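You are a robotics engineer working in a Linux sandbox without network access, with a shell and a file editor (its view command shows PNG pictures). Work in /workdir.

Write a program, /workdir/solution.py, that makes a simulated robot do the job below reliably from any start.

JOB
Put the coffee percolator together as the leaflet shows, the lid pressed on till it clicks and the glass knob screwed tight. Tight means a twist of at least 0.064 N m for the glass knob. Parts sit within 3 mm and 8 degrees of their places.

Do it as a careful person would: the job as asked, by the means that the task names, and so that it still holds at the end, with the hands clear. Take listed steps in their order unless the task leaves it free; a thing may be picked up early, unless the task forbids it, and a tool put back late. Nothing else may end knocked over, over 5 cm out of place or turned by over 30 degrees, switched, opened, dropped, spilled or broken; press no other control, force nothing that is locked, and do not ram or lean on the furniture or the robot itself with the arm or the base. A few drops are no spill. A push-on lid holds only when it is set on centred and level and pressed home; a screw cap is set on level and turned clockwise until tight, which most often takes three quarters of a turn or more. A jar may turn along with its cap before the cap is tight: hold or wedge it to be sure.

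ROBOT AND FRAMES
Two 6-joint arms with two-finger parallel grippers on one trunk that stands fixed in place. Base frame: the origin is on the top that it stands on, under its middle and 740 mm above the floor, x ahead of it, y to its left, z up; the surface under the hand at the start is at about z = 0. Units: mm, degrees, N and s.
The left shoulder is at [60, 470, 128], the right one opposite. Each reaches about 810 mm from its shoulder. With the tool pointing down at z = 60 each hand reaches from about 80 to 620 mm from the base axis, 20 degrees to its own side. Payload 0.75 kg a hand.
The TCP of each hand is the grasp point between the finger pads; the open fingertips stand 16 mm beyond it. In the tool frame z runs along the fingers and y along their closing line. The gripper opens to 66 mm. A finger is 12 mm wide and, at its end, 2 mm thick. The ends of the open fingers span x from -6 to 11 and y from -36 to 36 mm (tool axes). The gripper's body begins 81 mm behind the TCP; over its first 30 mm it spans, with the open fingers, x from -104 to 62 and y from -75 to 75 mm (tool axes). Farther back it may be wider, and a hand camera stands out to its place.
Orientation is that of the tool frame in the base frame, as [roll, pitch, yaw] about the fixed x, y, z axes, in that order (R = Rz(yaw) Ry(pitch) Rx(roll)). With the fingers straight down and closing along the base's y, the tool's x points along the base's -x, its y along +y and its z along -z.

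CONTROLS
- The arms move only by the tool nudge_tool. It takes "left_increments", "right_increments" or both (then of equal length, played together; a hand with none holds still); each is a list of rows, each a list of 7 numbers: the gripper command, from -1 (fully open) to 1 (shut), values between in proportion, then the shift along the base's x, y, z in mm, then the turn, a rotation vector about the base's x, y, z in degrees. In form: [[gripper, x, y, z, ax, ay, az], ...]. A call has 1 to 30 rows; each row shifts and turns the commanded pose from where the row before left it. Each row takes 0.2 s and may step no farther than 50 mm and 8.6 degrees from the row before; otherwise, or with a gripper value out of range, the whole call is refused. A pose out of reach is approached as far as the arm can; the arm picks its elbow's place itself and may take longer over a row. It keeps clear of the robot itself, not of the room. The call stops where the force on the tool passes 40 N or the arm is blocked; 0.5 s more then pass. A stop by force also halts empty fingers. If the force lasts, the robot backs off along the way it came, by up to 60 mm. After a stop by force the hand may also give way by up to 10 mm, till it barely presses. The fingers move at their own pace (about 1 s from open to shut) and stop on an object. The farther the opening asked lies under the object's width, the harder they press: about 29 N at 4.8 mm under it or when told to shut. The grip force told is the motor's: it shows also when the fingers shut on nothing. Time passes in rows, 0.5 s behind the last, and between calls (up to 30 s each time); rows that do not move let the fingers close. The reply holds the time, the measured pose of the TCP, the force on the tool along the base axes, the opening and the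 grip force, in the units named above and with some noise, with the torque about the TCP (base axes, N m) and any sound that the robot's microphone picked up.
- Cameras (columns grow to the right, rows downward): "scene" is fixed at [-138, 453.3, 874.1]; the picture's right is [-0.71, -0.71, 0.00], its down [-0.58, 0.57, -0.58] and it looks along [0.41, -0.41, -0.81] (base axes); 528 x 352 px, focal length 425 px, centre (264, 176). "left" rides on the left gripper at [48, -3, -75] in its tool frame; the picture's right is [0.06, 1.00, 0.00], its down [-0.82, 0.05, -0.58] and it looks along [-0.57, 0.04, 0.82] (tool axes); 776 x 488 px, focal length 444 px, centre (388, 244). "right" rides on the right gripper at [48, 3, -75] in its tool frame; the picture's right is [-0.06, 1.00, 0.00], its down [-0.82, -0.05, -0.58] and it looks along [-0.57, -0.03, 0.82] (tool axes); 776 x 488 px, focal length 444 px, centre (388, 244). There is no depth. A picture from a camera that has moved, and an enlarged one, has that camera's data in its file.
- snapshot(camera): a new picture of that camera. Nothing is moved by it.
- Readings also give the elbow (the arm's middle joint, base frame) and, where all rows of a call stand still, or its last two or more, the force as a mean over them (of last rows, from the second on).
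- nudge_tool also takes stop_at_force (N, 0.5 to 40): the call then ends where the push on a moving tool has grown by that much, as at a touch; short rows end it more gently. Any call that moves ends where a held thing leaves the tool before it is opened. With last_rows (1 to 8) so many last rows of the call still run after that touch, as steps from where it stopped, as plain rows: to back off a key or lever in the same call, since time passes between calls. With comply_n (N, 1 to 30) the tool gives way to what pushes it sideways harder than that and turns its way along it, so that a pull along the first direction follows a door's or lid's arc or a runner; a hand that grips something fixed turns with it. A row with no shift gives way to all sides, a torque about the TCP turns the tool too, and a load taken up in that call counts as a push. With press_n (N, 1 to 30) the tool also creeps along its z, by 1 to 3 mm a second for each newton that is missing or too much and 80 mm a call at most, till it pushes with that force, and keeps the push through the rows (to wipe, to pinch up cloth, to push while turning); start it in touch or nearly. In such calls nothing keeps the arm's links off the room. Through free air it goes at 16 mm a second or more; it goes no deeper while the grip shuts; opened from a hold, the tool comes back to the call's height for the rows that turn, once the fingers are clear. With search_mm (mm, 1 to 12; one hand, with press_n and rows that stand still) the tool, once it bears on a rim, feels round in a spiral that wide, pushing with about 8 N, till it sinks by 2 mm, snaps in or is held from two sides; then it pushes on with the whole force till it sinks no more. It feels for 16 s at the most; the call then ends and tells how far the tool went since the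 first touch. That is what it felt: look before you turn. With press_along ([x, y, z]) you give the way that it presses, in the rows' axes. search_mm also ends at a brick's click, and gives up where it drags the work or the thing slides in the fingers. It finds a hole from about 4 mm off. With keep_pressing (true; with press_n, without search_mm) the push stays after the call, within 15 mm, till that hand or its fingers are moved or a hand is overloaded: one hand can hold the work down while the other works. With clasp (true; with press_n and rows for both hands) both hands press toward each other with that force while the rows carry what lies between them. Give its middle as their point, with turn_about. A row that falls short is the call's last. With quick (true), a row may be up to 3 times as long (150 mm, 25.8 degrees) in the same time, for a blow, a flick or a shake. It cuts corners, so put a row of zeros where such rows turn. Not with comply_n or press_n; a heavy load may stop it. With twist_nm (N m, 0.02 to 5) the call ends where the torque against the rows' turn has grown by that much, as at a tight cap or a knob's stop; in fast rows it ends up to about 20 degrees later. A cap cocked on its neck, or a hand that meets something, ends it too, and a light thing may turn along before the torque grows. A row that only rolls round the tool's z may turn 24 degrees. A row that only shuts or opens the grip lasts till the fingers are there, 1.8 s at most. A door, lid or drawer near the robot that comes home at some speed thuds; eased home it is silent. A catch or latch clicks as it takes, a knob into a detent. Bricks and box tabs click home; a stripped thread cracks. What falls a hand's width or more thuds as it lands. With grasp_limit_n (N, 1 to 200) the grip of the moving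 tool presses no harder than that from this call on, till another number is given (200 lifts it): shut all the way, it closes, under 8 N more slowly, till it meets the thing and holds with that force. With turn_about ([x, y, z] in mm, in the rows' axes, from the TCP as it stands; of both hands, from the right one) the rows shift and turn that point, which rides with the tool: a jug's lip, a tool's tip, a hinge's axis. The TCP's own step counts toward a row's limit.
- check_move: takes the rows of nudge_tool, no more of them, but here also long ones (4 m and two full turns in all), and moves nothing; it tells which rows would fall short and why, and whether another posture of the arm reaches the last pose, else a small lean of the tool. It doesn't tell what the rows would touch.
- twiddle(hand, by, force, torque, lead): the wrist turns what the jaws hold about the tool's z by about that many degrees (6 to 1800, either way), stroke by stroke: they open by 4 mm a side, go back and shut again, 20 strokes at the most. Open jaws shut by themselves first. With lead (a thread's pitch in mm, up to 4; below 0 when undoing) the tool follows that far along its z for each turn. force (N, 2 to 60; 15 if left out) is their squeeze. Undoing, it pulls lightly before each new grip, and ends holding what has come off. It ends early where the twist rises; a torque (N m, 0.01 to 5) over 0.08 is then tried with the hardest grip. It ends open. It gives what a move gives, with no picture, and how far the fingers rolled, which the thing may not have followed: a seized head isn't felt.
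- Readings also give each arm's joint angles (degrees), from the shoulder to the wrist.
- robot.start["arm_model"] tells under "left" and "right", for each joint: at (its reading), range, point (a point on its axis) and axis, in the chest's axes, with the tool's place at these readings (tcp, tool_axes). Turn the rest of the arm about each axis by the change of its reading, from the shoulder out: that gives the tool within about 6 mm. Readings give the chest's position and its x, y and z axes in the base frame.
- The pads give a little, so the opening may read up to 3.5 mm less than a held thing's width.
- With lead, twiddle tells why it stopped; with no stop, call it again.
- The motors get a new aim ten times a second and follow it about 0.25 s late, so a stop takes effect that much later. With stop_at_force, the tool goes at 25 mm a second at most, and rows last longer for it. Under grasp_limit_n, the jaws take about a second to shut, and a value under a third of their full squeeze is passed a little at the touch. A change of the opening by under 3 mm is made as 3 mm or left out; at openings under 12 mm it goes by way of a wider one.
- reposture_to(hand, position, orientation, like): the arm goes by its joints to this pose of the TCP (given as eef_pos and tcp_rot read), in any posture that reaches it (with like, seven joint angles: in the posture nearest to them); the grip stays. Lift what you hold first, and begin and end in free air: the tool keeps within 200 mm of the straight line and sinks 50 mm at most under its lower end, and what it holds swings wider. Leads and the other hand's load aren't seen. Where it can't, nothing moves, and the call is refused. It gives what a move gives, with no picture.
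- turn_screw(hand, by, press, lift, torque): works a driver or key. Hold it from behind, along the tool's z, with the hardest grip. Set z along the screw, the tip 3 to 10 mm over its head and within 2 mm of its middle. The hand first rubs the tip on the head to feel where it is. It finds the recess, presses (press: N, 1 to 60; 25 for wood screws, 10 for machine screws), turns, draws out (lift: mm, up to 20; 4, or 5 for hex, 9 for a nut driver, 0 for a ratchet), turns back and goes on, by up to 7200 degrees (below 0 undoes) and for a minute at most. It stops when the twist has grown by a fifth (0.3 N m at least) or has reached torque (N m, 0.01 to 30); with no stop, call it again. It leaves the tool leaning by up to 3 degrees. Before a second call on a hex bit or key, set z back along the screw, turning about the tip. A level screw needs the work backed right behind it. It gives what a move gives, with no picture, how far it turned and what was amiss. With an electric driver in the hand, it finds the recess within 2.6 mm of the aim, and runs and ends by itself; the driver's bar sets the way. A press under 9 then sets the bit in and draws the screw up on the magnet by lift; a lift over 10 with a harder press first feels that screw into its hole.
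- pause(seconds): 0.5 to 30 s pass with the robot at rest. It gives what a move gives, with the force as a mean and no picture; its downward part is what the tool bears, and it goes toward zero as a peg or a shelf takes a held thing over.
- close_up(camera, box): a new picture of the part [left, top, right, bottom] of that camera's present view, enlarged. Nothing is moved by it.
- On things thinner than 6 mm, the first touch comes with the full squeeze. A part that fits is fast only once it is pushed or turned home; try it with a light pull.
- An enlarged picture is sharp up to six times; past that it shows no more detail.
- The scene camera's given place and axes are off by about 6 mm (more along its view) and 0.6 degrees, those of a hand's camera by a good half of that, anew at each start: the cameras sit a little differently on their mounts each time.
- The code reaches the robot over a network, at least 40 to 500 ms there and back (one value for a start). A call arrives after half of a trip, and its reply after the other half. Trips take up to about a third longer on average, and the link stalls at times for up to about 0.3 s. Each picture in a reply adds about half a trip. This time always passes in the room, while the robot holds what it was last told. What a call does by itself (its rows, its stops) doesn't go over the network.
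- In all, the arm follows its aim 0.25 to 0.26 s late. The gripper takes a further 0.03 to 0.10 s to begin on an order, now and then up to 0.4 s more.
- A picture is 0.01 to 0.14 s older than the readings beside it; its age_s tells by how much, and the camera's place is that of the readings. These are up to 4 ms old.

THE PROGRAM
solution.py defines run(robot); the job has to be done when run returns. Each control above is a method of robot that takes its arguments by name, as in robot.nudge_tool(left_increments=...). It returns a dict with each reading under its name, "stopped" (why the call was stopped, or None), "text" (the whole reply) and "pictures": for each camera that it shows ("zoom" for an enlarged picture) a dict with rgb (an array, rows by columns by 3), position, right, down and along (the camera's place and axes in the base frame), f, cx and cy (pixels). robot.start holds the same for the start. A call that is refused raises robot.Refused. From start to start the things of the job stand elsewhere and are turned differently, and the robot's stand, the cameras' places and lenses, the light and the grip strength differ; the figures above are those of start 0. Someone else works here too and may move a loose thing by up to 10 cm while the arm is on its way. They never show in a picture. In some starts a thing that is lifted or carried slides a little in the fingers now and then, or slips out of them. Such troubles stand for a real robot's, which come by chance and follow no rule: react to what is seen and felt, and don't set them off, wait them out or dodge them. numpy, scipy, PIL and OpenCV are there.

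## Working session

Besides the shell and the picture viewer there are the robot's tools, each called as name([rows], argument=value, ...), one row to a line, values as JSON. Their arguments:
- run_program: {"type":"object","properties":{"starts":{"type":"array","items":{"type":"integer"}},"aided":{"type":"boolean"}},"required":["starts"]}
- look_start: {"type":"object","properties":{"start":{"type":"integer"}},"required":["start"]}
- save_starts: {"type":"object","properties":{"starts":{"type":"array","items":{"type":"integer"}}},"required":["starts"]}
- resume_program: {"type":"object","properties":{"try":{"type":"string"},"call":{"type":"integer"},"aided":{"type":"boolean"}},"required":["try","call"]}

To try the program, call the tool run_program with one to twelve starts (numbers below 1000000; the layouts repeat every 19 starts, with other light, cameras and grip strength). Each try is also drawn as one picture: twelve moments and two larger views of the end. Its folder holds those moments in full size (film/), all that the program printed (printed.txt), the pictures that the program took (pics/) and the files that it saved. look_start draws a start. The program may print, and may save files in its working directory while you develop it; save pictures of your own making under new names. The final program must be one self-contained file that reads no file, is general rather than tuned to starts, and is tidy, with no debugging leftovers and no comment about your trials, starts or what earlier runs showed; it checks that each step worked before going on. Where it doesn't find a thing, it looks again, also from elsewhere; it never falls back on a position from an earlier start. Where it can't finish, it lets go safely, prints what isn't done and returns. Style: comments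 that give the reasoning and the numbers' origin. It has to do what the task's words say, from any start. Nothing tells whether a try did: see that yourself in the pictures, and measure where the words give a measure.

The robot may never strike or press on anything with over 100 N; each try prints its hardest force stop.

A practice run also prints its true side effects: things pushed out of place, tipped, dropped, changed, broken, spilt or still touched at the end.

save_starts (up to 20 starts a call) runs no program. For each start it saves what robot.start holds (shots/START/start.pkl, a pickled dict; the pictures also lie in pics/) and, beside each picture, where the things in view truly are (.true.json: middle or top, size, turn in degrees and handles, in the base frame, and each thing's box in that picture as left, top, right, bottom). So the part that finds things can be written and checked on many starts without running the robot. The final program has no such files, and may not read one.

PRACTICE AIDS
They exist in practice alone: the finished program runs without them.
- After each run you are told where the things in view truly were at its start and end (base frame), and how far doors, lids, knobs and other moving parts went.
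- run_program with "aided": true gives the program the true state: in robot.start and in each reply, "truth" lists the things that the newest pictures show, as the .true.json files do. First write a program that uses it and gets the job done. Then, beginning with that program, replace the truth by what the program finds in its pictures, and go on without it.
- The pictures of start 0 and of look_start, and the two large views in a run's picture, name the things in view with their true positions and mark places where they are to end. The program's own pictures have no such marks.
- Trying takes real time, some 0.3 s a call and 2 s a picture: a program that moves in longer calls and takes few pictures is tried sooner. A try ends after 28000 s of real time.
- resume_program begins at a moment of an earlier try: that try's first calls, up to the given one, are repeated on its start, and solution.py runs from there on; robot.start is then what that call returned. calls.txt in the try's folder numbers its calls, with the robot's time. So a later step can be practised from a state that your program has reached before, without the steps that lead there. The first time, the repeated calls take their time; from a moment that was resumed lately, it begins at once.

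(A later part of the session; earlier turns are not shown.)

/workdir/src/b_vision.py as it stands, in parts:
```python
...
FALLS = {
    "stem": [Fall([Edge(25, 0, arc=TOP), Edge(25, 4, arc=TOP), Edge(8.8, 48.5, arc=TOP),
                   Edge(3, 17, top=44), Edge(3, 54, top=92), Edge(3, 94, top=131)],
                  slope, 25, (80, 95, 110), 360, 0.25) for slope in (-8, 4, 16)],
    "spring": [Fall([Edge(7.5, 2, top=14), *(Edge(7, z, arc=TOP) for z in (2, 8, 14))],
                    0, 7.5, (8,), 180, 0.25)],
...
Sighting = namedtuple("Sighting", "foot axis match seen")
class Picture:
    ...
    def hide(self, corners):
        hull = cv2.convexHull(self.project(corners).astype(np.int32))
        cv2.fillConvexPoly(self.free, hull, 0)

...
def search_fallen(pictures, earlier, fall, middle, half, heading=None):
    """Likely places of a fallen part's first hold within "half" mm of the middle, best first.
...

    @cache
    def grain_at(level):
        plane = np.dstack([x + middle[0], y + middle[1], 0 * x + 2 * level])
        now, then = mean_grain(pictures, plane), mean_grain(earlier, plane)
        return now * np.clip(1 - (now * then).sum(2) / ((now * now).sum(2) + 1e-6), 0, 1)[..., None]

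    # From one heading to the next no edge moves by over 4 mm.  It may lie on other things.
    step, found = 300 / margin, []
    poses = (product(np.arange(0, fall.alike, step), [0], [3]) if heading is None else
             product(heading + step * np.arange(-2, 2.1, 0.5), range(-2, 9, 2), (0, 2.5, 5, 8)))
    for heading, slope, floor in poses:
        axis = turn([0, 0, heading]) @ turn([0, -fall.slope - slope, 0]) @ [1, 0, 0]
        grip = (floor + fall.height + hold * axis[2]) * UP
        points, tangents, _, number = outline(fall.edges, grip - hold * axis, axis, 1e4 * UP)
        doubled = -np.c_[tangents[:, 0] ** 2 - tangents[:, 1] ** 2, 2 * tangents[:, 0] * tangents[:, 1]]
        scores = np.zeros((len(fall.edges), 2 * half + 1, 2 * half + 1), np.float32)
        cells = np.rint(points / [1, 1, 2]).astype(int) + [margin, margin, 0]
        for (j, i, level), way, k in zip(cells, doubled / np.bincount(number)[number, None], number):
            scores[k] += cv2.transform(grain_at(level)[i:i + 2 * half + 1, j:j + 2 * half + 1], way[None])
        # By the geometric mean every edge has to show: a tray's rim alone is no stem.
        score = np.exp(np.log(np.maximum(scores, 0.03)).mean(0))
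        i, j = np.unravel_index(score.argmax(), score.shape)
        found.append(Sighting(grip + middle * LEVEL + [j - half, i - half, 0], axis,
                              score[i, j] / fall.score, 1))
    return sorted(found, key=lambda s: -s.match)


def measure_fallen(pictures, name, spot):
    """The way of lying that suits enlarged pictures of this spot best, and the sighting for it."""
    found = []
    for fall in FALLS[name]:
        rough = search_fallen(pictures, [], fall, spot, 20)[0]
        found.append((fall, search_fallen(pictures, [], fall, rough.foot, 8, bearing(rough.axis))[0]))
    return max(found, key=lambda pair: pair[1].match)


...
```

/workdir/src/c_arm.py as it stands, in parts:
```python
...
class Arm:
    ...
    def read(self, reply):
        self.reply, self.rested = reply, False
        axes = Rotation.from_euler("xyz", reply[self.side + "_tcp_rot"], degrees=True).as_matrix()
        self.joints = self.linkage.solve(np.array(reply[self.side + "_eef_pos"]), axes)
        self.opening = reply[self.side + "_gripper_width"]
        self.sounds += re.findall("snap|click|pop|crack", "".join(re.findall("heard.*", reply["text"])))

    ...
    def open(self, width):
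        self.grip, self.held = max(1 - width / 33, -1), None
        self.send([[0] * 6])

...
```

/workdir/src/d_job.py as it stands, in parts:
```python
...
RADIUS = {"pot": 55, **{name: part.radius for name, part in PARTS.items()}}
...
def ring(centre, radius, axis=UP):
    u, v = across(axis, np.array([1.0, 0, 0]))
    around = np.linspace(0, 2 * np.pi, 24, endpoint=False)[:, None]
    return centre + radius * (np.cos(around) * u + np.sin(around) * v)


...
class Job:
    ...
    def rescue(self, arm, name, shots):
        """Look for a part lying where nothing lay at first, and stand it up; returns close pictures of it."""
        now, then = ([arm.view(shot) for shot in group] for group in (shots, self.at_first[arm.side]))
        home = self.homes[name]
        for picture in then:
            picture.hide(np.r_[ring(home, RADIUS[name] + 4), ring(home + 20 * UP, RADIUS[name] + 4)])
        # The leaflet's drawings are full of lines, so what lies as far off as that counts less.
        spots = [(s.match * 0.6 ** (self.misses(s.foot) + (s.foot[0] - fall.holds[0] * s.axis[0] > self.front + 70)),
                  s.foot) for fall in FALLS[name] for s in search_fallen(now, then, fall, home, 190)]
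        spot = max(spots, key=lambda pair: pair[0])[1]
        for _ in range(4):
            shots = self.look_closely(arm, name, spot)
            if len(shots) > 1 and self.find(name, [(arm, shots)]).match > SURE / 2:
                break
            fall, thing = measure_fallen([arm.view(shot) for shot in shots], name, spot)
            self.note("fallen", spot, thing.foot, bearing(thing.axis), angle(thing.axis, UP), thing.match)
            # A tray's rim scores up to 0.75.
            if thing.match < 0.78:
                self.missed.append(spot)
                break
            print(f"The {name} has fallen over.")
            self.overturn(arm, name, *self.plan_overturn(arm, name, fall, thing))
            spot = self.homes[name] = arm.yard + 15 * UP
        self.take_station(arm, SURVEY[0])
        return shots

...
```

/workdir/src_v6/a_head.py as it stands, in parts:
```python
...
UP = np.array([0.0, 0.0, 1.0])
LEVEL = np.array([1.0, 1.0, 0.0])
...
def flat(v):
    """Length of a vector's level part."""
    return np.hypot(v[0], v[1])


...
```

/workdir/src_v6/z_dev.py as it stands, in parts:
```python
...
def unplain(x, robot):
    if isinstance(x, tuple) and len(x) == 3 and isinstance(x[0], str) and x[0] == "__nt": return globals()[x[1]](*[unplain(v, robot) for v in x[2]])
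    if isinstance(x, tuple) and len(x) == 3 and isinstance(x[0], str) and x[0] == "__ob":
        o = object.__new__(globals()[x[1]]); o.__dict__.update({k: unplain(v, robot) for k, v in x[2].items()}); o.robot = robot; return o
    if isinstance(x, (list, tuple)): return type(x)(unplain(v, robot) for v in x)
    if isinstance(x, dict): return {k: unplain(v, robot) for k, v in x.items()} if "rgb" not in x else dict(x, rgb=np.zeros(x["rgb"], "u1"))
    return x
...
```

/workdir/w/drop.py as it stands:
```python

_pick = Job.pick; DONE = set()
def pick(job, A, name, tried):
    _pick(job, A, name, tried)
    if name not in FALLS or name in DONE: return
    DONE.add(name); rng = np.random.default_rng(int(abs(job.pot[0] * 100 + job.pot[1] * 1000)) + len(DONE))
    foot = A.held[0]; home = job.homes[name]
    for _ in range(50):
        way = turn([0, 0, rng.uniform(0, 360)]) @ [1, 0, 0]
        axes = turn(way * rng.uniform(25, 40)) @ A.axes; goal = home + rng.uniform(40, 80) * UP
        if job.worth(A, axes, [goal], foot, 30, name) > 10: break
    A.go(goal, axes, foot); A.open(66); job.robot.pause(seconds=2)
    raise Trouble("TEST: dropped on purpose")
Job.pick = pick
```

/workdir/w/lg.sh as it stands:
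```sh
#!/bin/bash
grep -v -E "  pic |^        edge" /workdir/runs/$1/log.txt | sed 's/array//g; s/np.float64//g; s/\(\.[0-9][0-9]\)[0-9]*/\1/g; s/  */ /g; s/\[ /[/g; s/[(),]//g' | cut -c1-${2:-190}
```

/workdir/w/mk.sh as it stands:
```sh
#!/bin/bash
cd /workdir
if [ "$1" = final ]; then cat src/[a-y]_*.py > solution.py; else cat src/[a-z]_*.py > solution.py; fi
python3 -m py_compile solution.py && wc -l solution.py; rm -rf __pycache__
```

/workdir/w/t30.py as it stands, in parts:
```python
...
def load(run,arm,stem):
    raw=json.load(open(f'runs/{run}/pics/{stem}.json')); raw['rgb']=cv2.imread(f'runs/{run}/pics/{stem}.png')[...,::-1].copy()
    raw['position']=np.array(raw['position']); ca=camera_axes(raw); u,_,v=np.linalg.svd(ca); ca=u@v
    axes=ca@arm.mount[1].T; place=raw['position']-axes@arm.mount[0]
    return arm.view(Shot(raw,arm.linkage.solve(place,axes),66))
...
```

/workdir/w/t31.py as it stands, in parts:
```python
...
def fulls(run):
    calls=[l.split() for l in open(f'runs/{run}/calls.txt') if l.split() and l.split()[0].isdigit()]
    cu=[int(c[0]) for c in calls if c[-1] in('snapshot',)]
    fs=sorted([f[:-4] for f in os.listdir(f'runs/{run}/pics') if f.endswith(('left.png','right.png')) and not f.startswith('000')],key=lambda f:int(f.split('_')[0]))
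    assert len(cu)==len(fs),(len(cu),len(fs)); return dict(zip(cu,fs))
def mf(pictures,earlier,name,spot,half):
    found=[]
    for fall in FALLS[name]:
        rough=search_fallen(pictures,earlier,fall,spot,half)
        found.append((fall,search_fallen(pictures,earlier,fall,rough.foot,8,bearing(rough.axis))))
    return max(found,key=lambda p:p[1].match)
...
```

View /workdir/w/a.png

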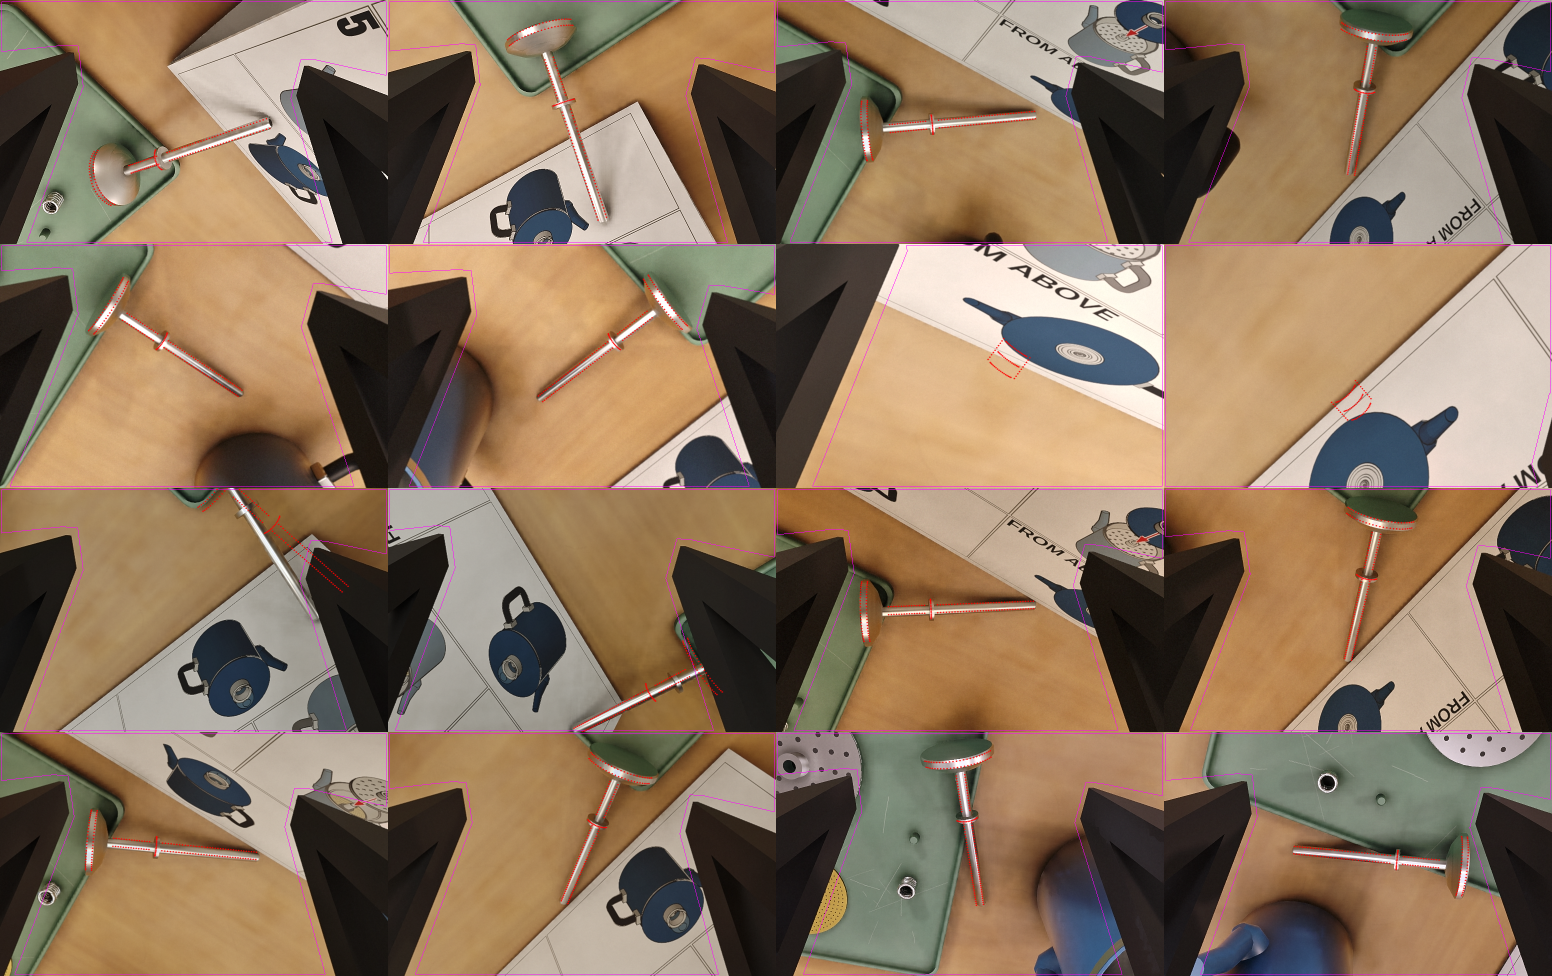

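```bash
cd /workdir; sed -i 's/s.axis\[0\] > self.front + 70))/s.axis[0] > self.front + 55))/' src/d_job.py; w/mk.sh; cat w/drop.py >> solution.py; python3 -m py_compile solution.py; rm -rf __pycache__
```

```text
1593 solution.py
```

run_program(starts=[0,3,4,7,27,30])

```text
start 0: the program ran to its end; ended at 755 s after 353 calls; force stops 0; side effects: none; picture: runs/034_start0/film.png
truly, at the start (base frame, mm): percolator pot middle [200.0, 15.0, 68.0], turned -92.0 degrees; pump stem middle [349.0, 201.0, 73.0], turned -91.0 degrees; coil spring middle [294.0, 213.0, 13.0], turned 109.0 degrees; coffee basket middle [169.0, -176.0, 26.0], turned -34.0 degrees; mesh filter middle [184.0, 244.0, 13.0], turned -84.0 degrees; water spreader middle [300.0, 289.0, 15.0], turned -91.0 degrees; percolator lid middle [307.0, -220.0, 21.0], turned -90.0 degrees; glass knob middle [174.0, -338.0, 16.0], turned -144.0 degrees; pump tray middle [264.0, 252.0, 7.0], turned -91.0 degrees; basket tray middle [245.0, -220.0, 6.0], turned -90.0 degrees; percolator leaflet middle [531.0, 12.0, 133.0], turned -94.0 degrees
truly, at the end (base frame, mm): percolator pot middle [200.0, 15.0, 68.0], turned -92.0 degrees; pump stem middle [201.0, 22.0, 72.0], turned -136.0 degrees; coil spring middle [275.0, 222.0, 12.0], turned 85.0 degrees; coffee basket middle [169.0, -176.0, 26.0], turned -34.0 degrees; mesh filter middle [184.0, 244.0, 13.0], turned -84.0 degrees; water spreader middle [300.0, 289.0, 15.0], turned -91.0 degrees; percolator lid middle [307.0, -220.0, 21.0], turned -90.0 degrees; glass knob middle [174.0, -338.0, 16.0], turned -144.0 degrees; basket tray middle [245.0, -220.0, 6.0], turned -90.0 degrees; pump tray middle [265.0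, 252.0, 7.0], turned -91.0 degrees
With the stem: TEST: dropped on purpose.
With the spring: TEST: dropped on purpose.
With the spring: the spring is not where it was.
CRASH en
    fine = int(np.clip(round(pictures[0].scale(middle) / 1.5), 1, 3))
                             ~~~~~~~~^^^
IndexError: list index out of range

start 3: the program ran to its end; ended at 1555 s after 832 calls; force stops 0; side effects: none; picture: runs/034_start3/film.png
truly, at the start (base frame, mm): percolator pot middle [189.0, 12.0, 68.0], turned 23.0 degrees; pump stem middle [278.0, 207.0, 73.0], turned -90.0 degrees; coil spring middle [132.0, 195.0, 13.0], turned 25.0 degrees; coffee basket middle [98.0, -175.0, 26.0], turned -94.0 degrees; mesh filter middle [115.0, 267.0, 13.0], turned 171.0 degrees; water spreader middle [228.0, 295.0, 15.0], turned -90.0 degrees; percolator lid middle [228.0, -180.0, 21.0], turned -80.0 degrees; glass knob middle [154.0, -333.0, 16.0], turned 143.0 degrees; percolator leaflet middle [465.0, 143.0, 133.0], turned -87.0 degrees; pump tray middle [193.0, 257.0, 7.0], turned -90.0 degrees; basket tray middle [169.0, -212.0, 6.0], turned -94.0 degrees
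truly, at the end (base frame, mm): percolator pot middle [190.0, 20.0, 68.0], turned 19.0 degrees; pump stem middle [183.0, 18.0, 72.0], turned -80.0 degrees; coffee basket middle [183.0, 18.0, 93.0], turned -116.0 degrees; water spreader middle [183.0, 19.0, 119.0], turned 122.0 degrees; percolator lid middle [184.0, 18.0, 143.0], turned -74.0 degrees; glass knob middle [184.0, 18.0, 169.0], turned 124.0 degrees; basket tray middle [169.0, -212.0, 6.0], turned -94.0 degrees; pump tray middle [193.0, 257.0, 7.0], turned -90.0 degrees; percolator leaflet middle [465.0, 143.0, 133.0], turned -87.0 degrees
With the stem: TEST: dropped on purpose.
With the spring: TEST: dropped on purpose.
The spring has fallen over.
With the basket: the right arm was stopped: stopped in row 7 (right hand): the held thing left the tool; the commanded pose is now the measured one.
With the basket: the right arm was stopped: stopped in row 7 (right hand): the held thing left the tool; the commanded pose is now the measured one.
With the knob: TEST: dropped on purpose.
The percolator is put together, the lid clicked home and the knob tight.

start 4: the program ran to its end; ended at 2183 s after 942 calls; force stops 0; side effects: none; picture: runs/034_start4/film.png
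truly, at the start (base frame, mm): percolator pot middle [302.0, -22.0, 68.0], turned -19.0 degrees; pump stem middle [381.0, 212.0, 73.0], turned -92.0 degrees; coil spring middle [248.0, 219.0, 13.0], turned 0.0 degrees; coffee basket middle [206.0, -208.0, 26.0], turned 98.0 degrees; mesh filter middle [224.0, 299.0, 13.0], turned -92.0 degrees; water spreader middle [334.0, 302.0, 15.0], turned -92.0 degrees; percolator lid middle [337.0, -198.0, 21.0], turned 103.0 degrees; glass knob middle [233.0, -336.0, 18.0], turned 25.0 degrees; pump tray middle [297.0, 265.0, 7.0], turned -92.0 degrees; basket tray middle [294.0, -224.0, 6.0], turned -88.0 degrees; percolator leaflet middle [572.0, 0.0, 133.0], turned -92.0 degrees
truly, at the end (base frame, mm): percolator pot middle [300.0, -20.0, 68.0], turned -22.0 degrees; pump stem middle [294.0, -18.0, 72.0], turned -30.0 degrees; coffee basket middle [294.0, -18.0, 93.0], turned 171.0 degrees; water spreader middle [294.0, -17.0, 119.0], turned 111.0 degrees; percolator lid middle [294.0, -17.0, 143.0], turned 89.0 degrees; glass knob middle [294.0, -17.0, 169.0], turned 166.0 degrees; pump tray middle [297.0, 265.0, 7.0], turned -92.0 degrees; basket tray middle [294.0, -224.0, 6.0], turned -88.0 degrees
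With the stem: TEST: dropped on purpose.
The stem has fallen over.
The stem has fallen over.
With the spring: TEST: dropped on purpose.
With the spring: the spring is not to be found.
With the spring: the spring is not to be found.
The spring has fallen over.
With the knob: TEST: dropped on purpose.
The percolator is put together, the lid clicked home and the knob tight.

start 7: the program ran to its end; ended at 1405 s after 653 calls; force stops 5, the hardest at 61 N; side effects: none; picture: runs/034_start7/film.png
truly, at the start (base frame, mm): percolator pot middle [208.0, -52.0, 68.0], turned -91.0 degrees; pump stem middle [330.0, 152.0, 73.0], turned -89.0 degrees; coffee basket middle [172.0, -238.0, 26.0], turned -90.0 degrees; mesh filter middle [167.0, 174.0, 13.0], turned -18.0 degrees; water spreader middle [278.0, 238.0, 15.0], turned -89.0 degrees; percolator lid middle [320.0, -254.0, 21.0], turned 2.0 degrees; glass knob middle [302.0, -388.0, 16.0], turned -109.0 degrees; pump tray middle [244.0, 200.0, 7.0], turned -89.0 degrees; percolator leaflet middle [530.0, -60.0, 133.0], turned -95.0 degrees; basket tray middle [245.0, -270.0, 6.0], turned -90.0 degrees
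truly, at the end (base frame, mm): percolator pot middle [208.0, -52.0, 68.0], turned -91.0 degrees; pump stem middle [208.0, -47.0, 72.0], turned 156.0 degrees; coil spring middle [299.0, 439.0, 8.0], turned 36.0 degrees; coffee basket middle [172.0, -238.0, 26.0], turned -90.0 degrees; mesh filter middle [167.0, 174.0, 13.0], turned -18.0 degrees; water spreader middle [278.0, 238.0, 15.0], turned -89.0 degrees; percolator lid middle [320.0, -254.0, 21.0], turned 2.0 degrees; glass knob middle [302.0, -388.0, 16.0], turned -109.0 degrees; breakfast plate middle [245.0, 730.0, 196.0], turned 0.0 degrees; blender speed dial middle [397.0, 750.0, 270.0], turned to 0.0 degrees (shut 0.0, open 120.0); blender middle [490.0, 750.0, 260.0], turned -90.0 degrees; basket tray middle [245.0, -270.0, 6.0], turned -90.0 degrees; blender jug middle [490.0, 725.0, 438.0], turned -90.0 degrees
truly, parts that move: blender speed dial turns from 0 (shut) to 120 (open) degrees: 0 at the start, 0 to 0 on the way, 0 at the end; prep cupboard drawer slides from 0 (shut) to 340 (open) mm: 0 at the start, 0 to 0 on the way, 0 at the end
With the stem: the stem is not where it was.
With the stem: TEST: dropped on purpose.
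With the spring: TEST: dropped on purpose.
The spring has fallen over.
With the spring: the left arm was stopped: stopped in row 9 (left hand): the force on the tool passed its limit at 44 N (the readings are from after the stop); the commanded pose is now the measured one.
With the spring: the left arm was stopped: stopped in row 10 (left hand): the force on the tool passed its limit at 45 N (the readings are from after the stop); the commanded pose is now the measured one.
With the spring: the left arm was stopped: stopped in row 18 (left hand): the force on the tool passed its limit at 44 N (the readings are from after the stop); the commanded pose is now the measured one.
With the spring: the left arm was stopped: stopped in row 10 (left hand): the force on the tool passed its limit at 61 N (the readings are from after the stop); the commanded pose is now the measured one.
With the spring: the left arm was stopped: stopped in row 18 (left hand): the force on the tool passed its limit at 46 N (the readings are from after the stop); the commanded pose is now the measured one.
Not done, since the arms keep meeting something that is not seen.  Still to be fitted: spring, basket, filter, spreader, lid, knob.

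start 27: the program ran to its end; ended at 2501 s after 1103 calls; force stops 0; side effects: none; picture: runs/034_start27/film.png
truly, at the start (base frame, mm): percolator pot middle [308.0, -41.0, 68.0], turned 50.0 degrees; pump stem middle [387.0, 159.0, 73.0], turned -93.0 degrees; coil spring middle [317.0, 167.0, 13.0], turned -150.0 degrees; coffee basket middle [197.0, -264.0, 26.0], turned -169.0 degrees; mesh filter middle [231.0, 248.0, 13.0], turned -93.0 degrees; water spreader middle [341.0, 249.0, 15.0], turned -93.0 degrees; percolator lid middle [338.0, -277.0, 21.0], turned -86.0 degrees; glass knob middle [261.0, -393.0, 18.0], turned 7.0 degrees; pump tray middle [304.0, 212.0, 7.0], turned -93.0 degrees; basket tray middle [276.0, -281.0, 6.0], turned -86.0 degrees; percolator leaflet middle [568.0, 57.0, 133.0], turned -91.0 degrees
truly, at the end (base frame, mm): percolator pot middle [308.0, -41.0, 68.0], turned 50.0 degrees; pump stem middle [303.0, -45.0, 72.0], turned -129.0 degrees; coffee basket middle [197.0, -264.0, 26.0], turned -169.0 degrees; mesh filter middle [231.0, 248.0, 13.0], turned -93.0 degrees; water spreader middle [341.0, 249.0, 15.0], turned -93.0 degrees; percolator lid middle [338.0, -277.0, 21.0], turned -86.0 degrees; glass knob middle [261.0, -393.0, 18.0], turned 7.0 degrees; percolator leaflet middle [568.0, 57.0, 133.0], turned -91.0 degrees; pump tray middle [304.0, 212.0, 7.0], turned -93.0 degrees; basket tray middle [276.0, -281.0, 6.0], turned -86.0 degrees
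With the stem: TEST: dropped on purpose.
With the spring: TEST: dropped on purpose.
The spring has fallen over.
With the spring: the left arm was stopped: stopped in row 19 (left hand): the arm was blocked; the commanded pose is now the measured one.
With the spring: the spring is not where it was.
With the spring: the spring is not where it was.
With the spring: the spring is not to be found.
With the spring: the spring is not to be found.
With the spring: the spring is not where it was.
With the spring: the spring is not to be found.
With the spring: the spring is not where it was.
With the spring: the spring is not where it was.
With the spring: the spring is not where it was.
With the spring: the spring is not where it was.
Not done, since the spring could not be fitted.  Still to be fitted: spring, basket, filter, spreader, lid, knob.

start 30: the program ran to its end; ended at 906 s after 383 calls; force stops 0; side effects: none; picture: runs/034_start30/film.png
truly, at the start (base frame, mm): percolator pot middle [176.0, -34.0, 68.0], turned -51.0 degrees; pump stem middle [280.0, 140.0, 73.0], turned -90.0 degrees; coil spring middle [148.0, 134.0, 13.0], turned 119.0 degrees; coffee basket middle [122.0, -238.0, 26.0], turned -90.0 degrees; mesh filter middle [120.0, 222.0, 13.0], turned -90.0 degrees; water spreader middle [230.0, 228.0, 15.0], turned -90.0 degrees; percolator lid middle [261.0, -249.0, 21.0], turned -177.0 degrees; glass knob middle [196.0, -387.0, 16.0], turned 126.0 degrees; percolator leaflet middle [457.0, -16.0, 133.0], turned -88.0 degrees; pump tray middle [195.0, 190.0, 7.0], turned -90.0 degrees; basket tray middle [195.0, -270.0, 6.0], turned -90.0 degrees
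truly, at the end (base frame, mm): percolator pot middle [176.0, -34.0, 68.0], turned -51.0 degrees; pump stem middle [172.0, -28.0, 72.0], turned -27.0 degrees; coil spring middle [134.0, 130.0, 12.0], turned 74.0 degrees; coffee basket middle [122.0, -238.0, 26.0], turned -90.0 degrees; mesh filter middle [120.0, 222.0, 13.0], turned -90.0 degrees; water spreader middle [230.0, 228.0, 15.0], turned -90.0 degrees; percolator lid middle [261.0, -249.0, 21.0], turned -177.0 degrees; glass knob middle [196.0, -387.0, 16.0], turned 126.0 degrees; basket tray middle [195.0, -270.0, 6.0], turned -90.0 degrees; pump tray middle [195.0, 190.0, 7.0], turned -90.0 degrees; percolator leaflet middle [457.0, -16.0, 133.0], turned -88.0 degrees
With the stem: TEST: dropped on purpose.
The stem has fallen over.
The stem has fallen over.
With the spring: TEST: dropped on purpose.
CRASH en
    fine = int(np.clip(round(pictures[0].scale(middle) / 1.5), 1, 3))
                             ~~~~~~~~^^^
IndexError: list index out of range
```

```bash
cd /workdir; w/mk.sh final; for s in 7 27; do echo "-- $s"; w/lg.sh 034_start$s 230 | sed -n '/pick spring/,$p' | grep -E "fallen|overturn|^ at|>>|== |votes spring" | head -24; done; for s in 0 30 4; do echo "-- $s"; w/lg.sh 034_start$s 200 | grep -E "fallen|overturn|^ at|>>|== rescue|votes spring" | head -24; done
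```

```text
1478 solution.py
-- 7
== pick spring call 296 t 626.8 542.8 cpu 82
== recover spring call 315 t 656.1 542.8 cpu 83
== refind spring call 318 t 664.2 542.8 cpu 83
votes spring [[194.0 -278.0 5.0] 0.77 1]
votes spring [[194.0 -278.0 5.0] 0.77 1 [483.0 -129.0 5.0] 0.32 1 [473.0 -142.0 5.0] 0.31 1]
== rescue spring call 382 t 728.9 791.6 cpu 93
votes spring []
 fallen [132.35 237.18 10.5 ] [134.35 238.18 10.84] 32.14 84.0 1.00
 overturn 20.78 [134.35 238.18 14. ] [-0.34 -0.22 0.91] [290. 450. 10.5] [0.17 -0.64 0.75] 0.40 -0.65
 at [-0.65 -1.13 -0.22] [-88.03 1.3 135.48 17.85 57.15 46.17]
 at [-0.39 0.22 0.5 ] [-28.01 12.19 129.01 23.56 71.27 -149.89]
votes spring [[288.0 450.0 5.0] 1.94 3]
votes spring [[288.0 450.0 5.0] 1.94 3 [194.0 -278.0 5.0] 0.77 1 [483.0 -129.0 5.0] 0.32 1]
== pick spring call 424 t 929.3 791.6 cpu 103
 >> 430 nudge_tool stopped in row 9 left hand: the force on the tool passed its limit at 44 N the readings are from after the stop; the commanded pose is now the measured one stopped in row 9 left hand: the force on the tool passe
== recover spring call 430 t 945.0 791.6 cpu 103
== refind spring call 433 t 949.5 791.6 cpu 103
votes spring [[288.0 447.0 5.0] 1.54 2 [193.0 -278.0 5.0] 0.69 1 [256.0 -298.0 5.0] 0.17 1]
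== pick spring call 465 t 1013.1 791.6 cpu 107
 >> 471 nudge_tool stopped in row 10 left hand: the force on the tool passed its limit at 45 N the readings are from after the stop; the commanded pose is now the measured one stopped in row 10 left hand: the force on the tool pas
== recover spring call 471 t 1027.8 791.6 cpu 107
== refind spring call 474 t 1032.2 791.6 cpu 107
votes spring [[288.0 448.0 5.0] 1.0 1 [193.0 -278.0 5.0] 0.46 1 [270.0 -213.0 5.0] 0.14 1]
votes spring [[288.0 448.0 5.0] 1.0 1 [193.0 -278.0 5.0] 0.46 1 [483.0 -128.0 5.0] 0.4 1]
-- 27
== pick spring call 187 t 417.2 201.4 cpu 62
== recover spring call 206 t 445.8 201.4 cpu 63
== refind spring call 209 t 454.4 201.4 cpu 63
votes spring [[383.0 -203.0 5.0] 0.18 1 [324.0 141.0 5.0] 0.17 1]
votes spring [[383.0 -203.0 5.0] 0.18 1 [324.0 141.0 5.0] 0.17 1 [392.0 106.0 5.0] 0.16 1]
== rescue spring call 273 t 518.4 583.2 cpu 72
votes spring []
 fallen [316.31 147.63 10.5 ] [325.31 140.63 7.78] 42.85 88.0 1.09
 overturn 22.47 [325.31 140.63 14. ] [0.23 0.21 0.95] [290. 450. 10.5] [0.39 0.68 0.63] 0.30 -0.77
 at [0.5 0.04 0.94] [-41.61 22.75 100.9 -23.77 58.73 -72.78]
 >> 294 nudge_tool stopped in row 19 left hand: the arm was blocked; the commanded pose is now the measured one the left wrist leant on something up to 34 N | stopped in row 19 left hand: the arm was blocked; the commanded pose is
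== recover spring call 294 t 660.2 583.2 cpu 77
== refind spring call 297 t 667.4 583.2 cpu 77
votes spring [[384.0 -203.0 5.0] 0.15 1]
votes spring [[384.0 -203.0 5.0] 0.15 1 [336.0 10.0 5.0] 0.14 1 [391.0 107.0 5.0] 0.14 1]
== rescue spring call 362 t 737.9 803.0 cpu 86
votes spring []
 fallen [453.31 19.63 10.5 ] [474.31 5.63 16.34] 0.0 84.0 0.47
votes spring [[384.0 -203.0 5.0] 0.15 1 [336.0 10.0 5.0] 0.14 1 [391.0 107.0 5.0] 0.14 1]
== pick spring call 373 t 842.2 803.0 cpu 94
== recover spring call 377 t 842.2 855.7 cpu 94
== refind spring call 380 t 842.2 860.0 cpu 94
votes spring [[392.0 107.0 5.0] 0.14 1]
votes spring [[392.0 107.0 5.0] 0.14 1]
-- 0
votes spring [[289.0 214.0 5.0] 4.85 5 [462.0 -97.0 5.0] 0.54 2]
votes spring [[168.0 -220.0 5.0] 0.58 1 [462.0 -98.0 5.0] 0.25 1 [267.0 233.0 5.0] 0.16 1]
votes spring [[168.0 -220.0 5.0] 0.58 1 [267.0 220.0 5.0] 0.27 2 [462.0 -98.0 5.0] 0.25 1]
== rescue spring call 271 t 515.1 579.2 cpu 71
votes spring []
 fallen [383.21 209.53 10.5 ] [391.21 181.53 7.22] -5.35 92.0 0.61
votes spring [[168.0 -220.0 5.0] 0.58 1 [267.0 220.0 5.0] 0.27 2 [462.0 -98.0 5.0] 0.25 1]
votes spring [[269.0 220.0 5.0] 0.26 1 [240.0 195.0 5.0] 0.16 1]
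votes spring [[270.0 220.0 5.0] 0.45 2 [459.0 -95.0 5.0] 0.21 1 [240.0 195.0 5.0] 0.16 1]
== rescue spring call 353 t 754.4 690.0 cpu 88
 fall thing = measure_fallen[arm.viewshot for shot in shots] name spot
 File "solution.py" line 354 in measure_fallen
 rough = search_fallenpictures [] fall spot 20[0]
 File "solution.py" line 315 in search_fallen
-- 30
votes spring [[143.0 135.0 5.0] 5.91 6 [408.0 -101.0 5.0] 0.64 2 [536.0 -118.0 5.0] 0.34 1]
== rescue stem call 166 t 312.9 374.9 cpu 69
 fallen [278.86 38.33 16.87] [283.86 37.33 13.61] -87.00 100.0 1.08
 overturn -2.67 [283.86 37.33 14. ] [0.21 0.59 0.78] [290. 450. 15.87] [-0. 0.6 0.8] -0.53 -0.60
 at [0.1 0.46 -0.23] [-48.68 25.53 104.37 -53.7 42.08 68.58]
 >> 189 nudge_tool None the left forearm leant on something up to 6 N
 >> 190 nudge_tool None the left forearm leant on something up to 11 N
 at [-0.21 0.29 0.99] [23.37 2.67 139.52 -38.5 60.6 141.24]
 fallen [290. 450. 15.] [288. 442. 13.87] -88.5 98.0 1.06
 overturn 28.31 [288.78 412.3 9.69] [0. -0.05 1. ] [290. 450. 112.5] [-0.26 -0.96 -0.06] 0.05 -0.99
 at [-0.56 0.32 0.32] [-16.94 -5. 139.86 3.75 46.27 71.73]
 at [0.04 0.53 0.1 ] [-50.87 23.43 134.49 57.42 106.11 -158.95]
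votes spring [[117.0 -283.0 5.0] 0.77 1 [489.0 -137.0 5.0] 0.49 1 [132.0 130.0 5.0] 0.31 2]
votes spring [[117.0 -283.0 5.0] 0.77 1 [489.0 -137.0 5.0] 0.49 1 [413.0 -98.0 5.0] 0.33 1]
== rescue spring call 383 t 844.7 906.0 cpu 169
 fall thing = measure_fallen[arm.viewshot for shot in shots] name spot
 File "solution.py" line 354 in measure_fallen
 rough = search_fallenpictures [] fall spot 20[0]
 File "solution.py" line 315 in search_fallen
-- 4
votes spring [[246.0 220.0 5.0] 4.58 5]
== rescue stem call 170 t 376.3 447.1 cpu 68
 fallen [355.96 99.65 16.87] [356.96 101.65 11.11] -103.50 100.00 1.07
 overturn 7.27 [356.96 101.65 14. ] [0.13 0.56 0.82] [290. 450. 15.87] [-0. 0.6 0.8] -0.57 -0.60
 at [-0.39 1.12 0.24] [-38.15 24.88 103.63 -44.86 46.71 95.29]
 at [-0.62 -0.03 0.39] [22.95 2.13 140.53 -37.43 61.34 137.91]
 fallen [290. 450. 15.] [288. 447. 13.87] -88.50 98.0 1.08
 overturn 33.80 [288.78 417.3 9.69] [0.01 -0.54 0.84] [290. 450. 112.5] [0. 0.9 0.44] -0.54 0.89
 at [-0.35 -0.34 0.11] [-36.03 7.42 132.68 30.36 65.84 -147.17]
 >> 222 nudge_tool None the left wrist leant on something up to 12 N
 >> 223 nudge_tool None the left wrist leant on something up to 12 N
 >> 224 nudge_tool None the left wrist leant on something up to 15 N
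 at [0.3 0.3 1.41] [35.32 2.85 133.23 -45.32 92.24 -35.65]
 >> 225 nudge_tool None the left wrist leant on something up to 16 N
 >> 226 nudge_tool None the left wrist leant on something up to 15 N
votes spring []
votes spring []
== rescue spring call 370 t 902.3 972.7 cpu 165
votes spring []
 fallen [415.43 201.78 10.5 ] [425.43 200.78 12.22] 0.0 92.0 0.64
votes spring []
votes spring []
votes spring []
== rescue spring call 447 t 1085.7 1156.2 cpu 182
```

View /workdir/runs/034_start7/film.png

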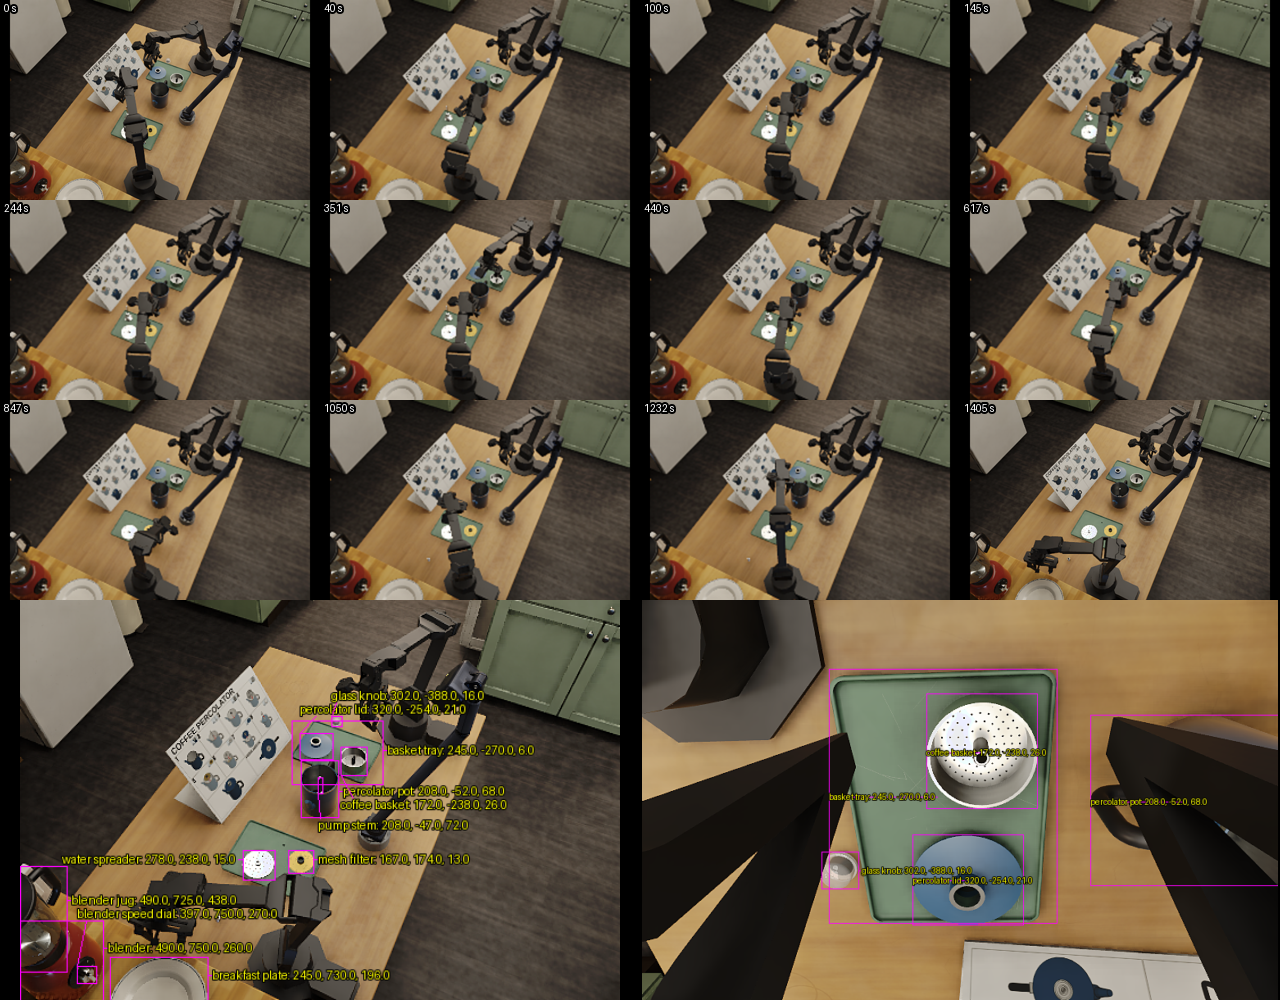

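```bash
cd /workdir; python3 - <<'E'
p='src/b_vision.py'; s=open(p).read()
old=s[s.index("        # By the geometric mean every edge"):s.index("def measure_fallen")]
new='''        # By the geometric mean every edge has to show: a tray's rim alone is no stem.
        maps.append(np.exp(np.log(np.maximum(scores, 0.03)).mean(0)) / fall.score)
        tried.append((grip + middle * LEVEL - half * LEVEL, axis))
    best, which = np.max(maps, 0), np.argmax(maps, 0)
    found = [Sighting(tried[which[i, j]][0] + [j, i, 0], tried[which[i, j]][1], best[i, j], 1)
             for i, j in np.argwhere(best == maximum_filter(best, 15))]
    return sorted(found, key=lambda s: -s.match)[:50]


'''
s=s.replace(old,new).replace("    step, found = 300 / margin, []\n","    step, maps, tried = 300 / margin, [], []\n")
open(p,'w').write(s)
E
cat > w/t35.py <<'E'
exec(open('/workdir/w/t31.py').read().split("def mf(")[0])
T={'033_start27':(332,160),'034_start0':(275,222),'034_start30':(134,130),'034_start4':None,'034_start7':(134,238),'034_start27':(325,141),'034_start3':None,'032_start2':(244,175),'032_start3':(140,191),'032_start6':(155,314)}
for run,t in T.items():
    f=sorted(glob.glob(f'runs/{run}/s*_rescue_spring.pkl'))[0]; call=int(f.split('/s')[-1][:4]); name='spring'
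    if t is None: t=[np.array(m[0].split(),float)[:2] for m in re.findall(r'fallen \[[^\]]*\] \[([^\]]*)\] \S+ \S+ (\S+)',open(f'runs/{run}/log.txt').read().split('rescue spring',1)[1]) if float(m[1])>.8][0]
    fu=fulls(run); job=unplain(pickle.load(open(f,'rb'))); arm=job.arms[0]
    ps=[(c,load(run,arm,f)) for c,f in fu.items() if f.endswith(arm.side) and c<call]
    then=[p for c,p in ps[:8]]; now=[p for c,p in ps[-10:]]; home=job.homes[name]
    for p in then: p.hide(np.r_[ring(home,RADIUS[name]+4),ring(home+20*UP,RADIUS[name]+4)])
    ss=search_fallen(now,then,FALLS[name][0],home,190); tr=[flat(s.foot[:2]-t)<14 for s in ss]
    print(run,'from home %.0f'%flat(home[:2]-t),' '.join('%s%.2f@%.0f'%('*'*int(k),s.match,flat(s.foot-home)) for s,k in list(zip(ss,tr))[:7]),'| true',[(i,round(float(s.match),2)) for i,(s,k) in enumerate(zip(ss,tr)) if k])
print(arm.linkage.hand,arm.linkage.fore,arm.linkage.upper)
E
python3 w/t35.py; grep -l "leant on" runs/02[3-5]_*/log.txt runs/032_*/log.txt; grep -h "leant on" runs/02[3-5]_*/log.txt | head
```

```text
033_start27 from home 18 0.82@226 *0.73@12 0.68@109 0.55@178 0.53@112 0.49@247 0.49@153 | true [(1, 0.73)]
034_start0 from home 15 0.70@95 0.68@197 0.66@203 *0.65@21 0.63@213 0.61@224 0.47@148 | true [(3, 0.65)]
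034_start30 from home 10 0.65@217 *0.60@16 0.55@177 *0.52@11 0.51@237 0.50@149 0.41@197 | true [(1, 0.6), (3, 0.52)]
034_start4 from home 21 0.75@171 *0.72@19 0.72@170 0.24@197 0.23@201 0.23@191 0.23@96 | true [(1, 0.72)]
034_start7 from home 39 *0.61@42 *0.51@27 0.39@235 0.30@197 0.29@217 0.25@244 0.23@162 | true [(0, 0.61), (1, 0.51)]
034_start27 from home 30 0.78@229 0.76@213 0.67@109 *0.62@22 0.59@246 *0.58@26 0.51@111 | true [(3, 0.62), (5, 0.58)]
034_start3 from home 26 *0.65@27 0.51@190 0.42@165 *0.39@33 0.35@169 0.33@265 0.33@241 | true [(0, 0.65), (3, 0.39)]
032_start2 from home 1 *0.61@3 0.56@183 0.54@183 0.53@179 0.29@254 0.28@200 0.27@217 | true [(0, 0.61)]
032_start3 from home 2 *0.76@3 0.50@187 0.43@166 0.42@241 0.39@170 0.37@216 0.35@227 | true [(0, 0.76)]
032_start6 from home 1 *0.74@1 0.40@185 0.29@186 0.28@189 0.26@194 0.24@195 0.21@210 | true [(0, 0.74)]
199.74098227454473 300.00708324971265 305.9272789406005
```

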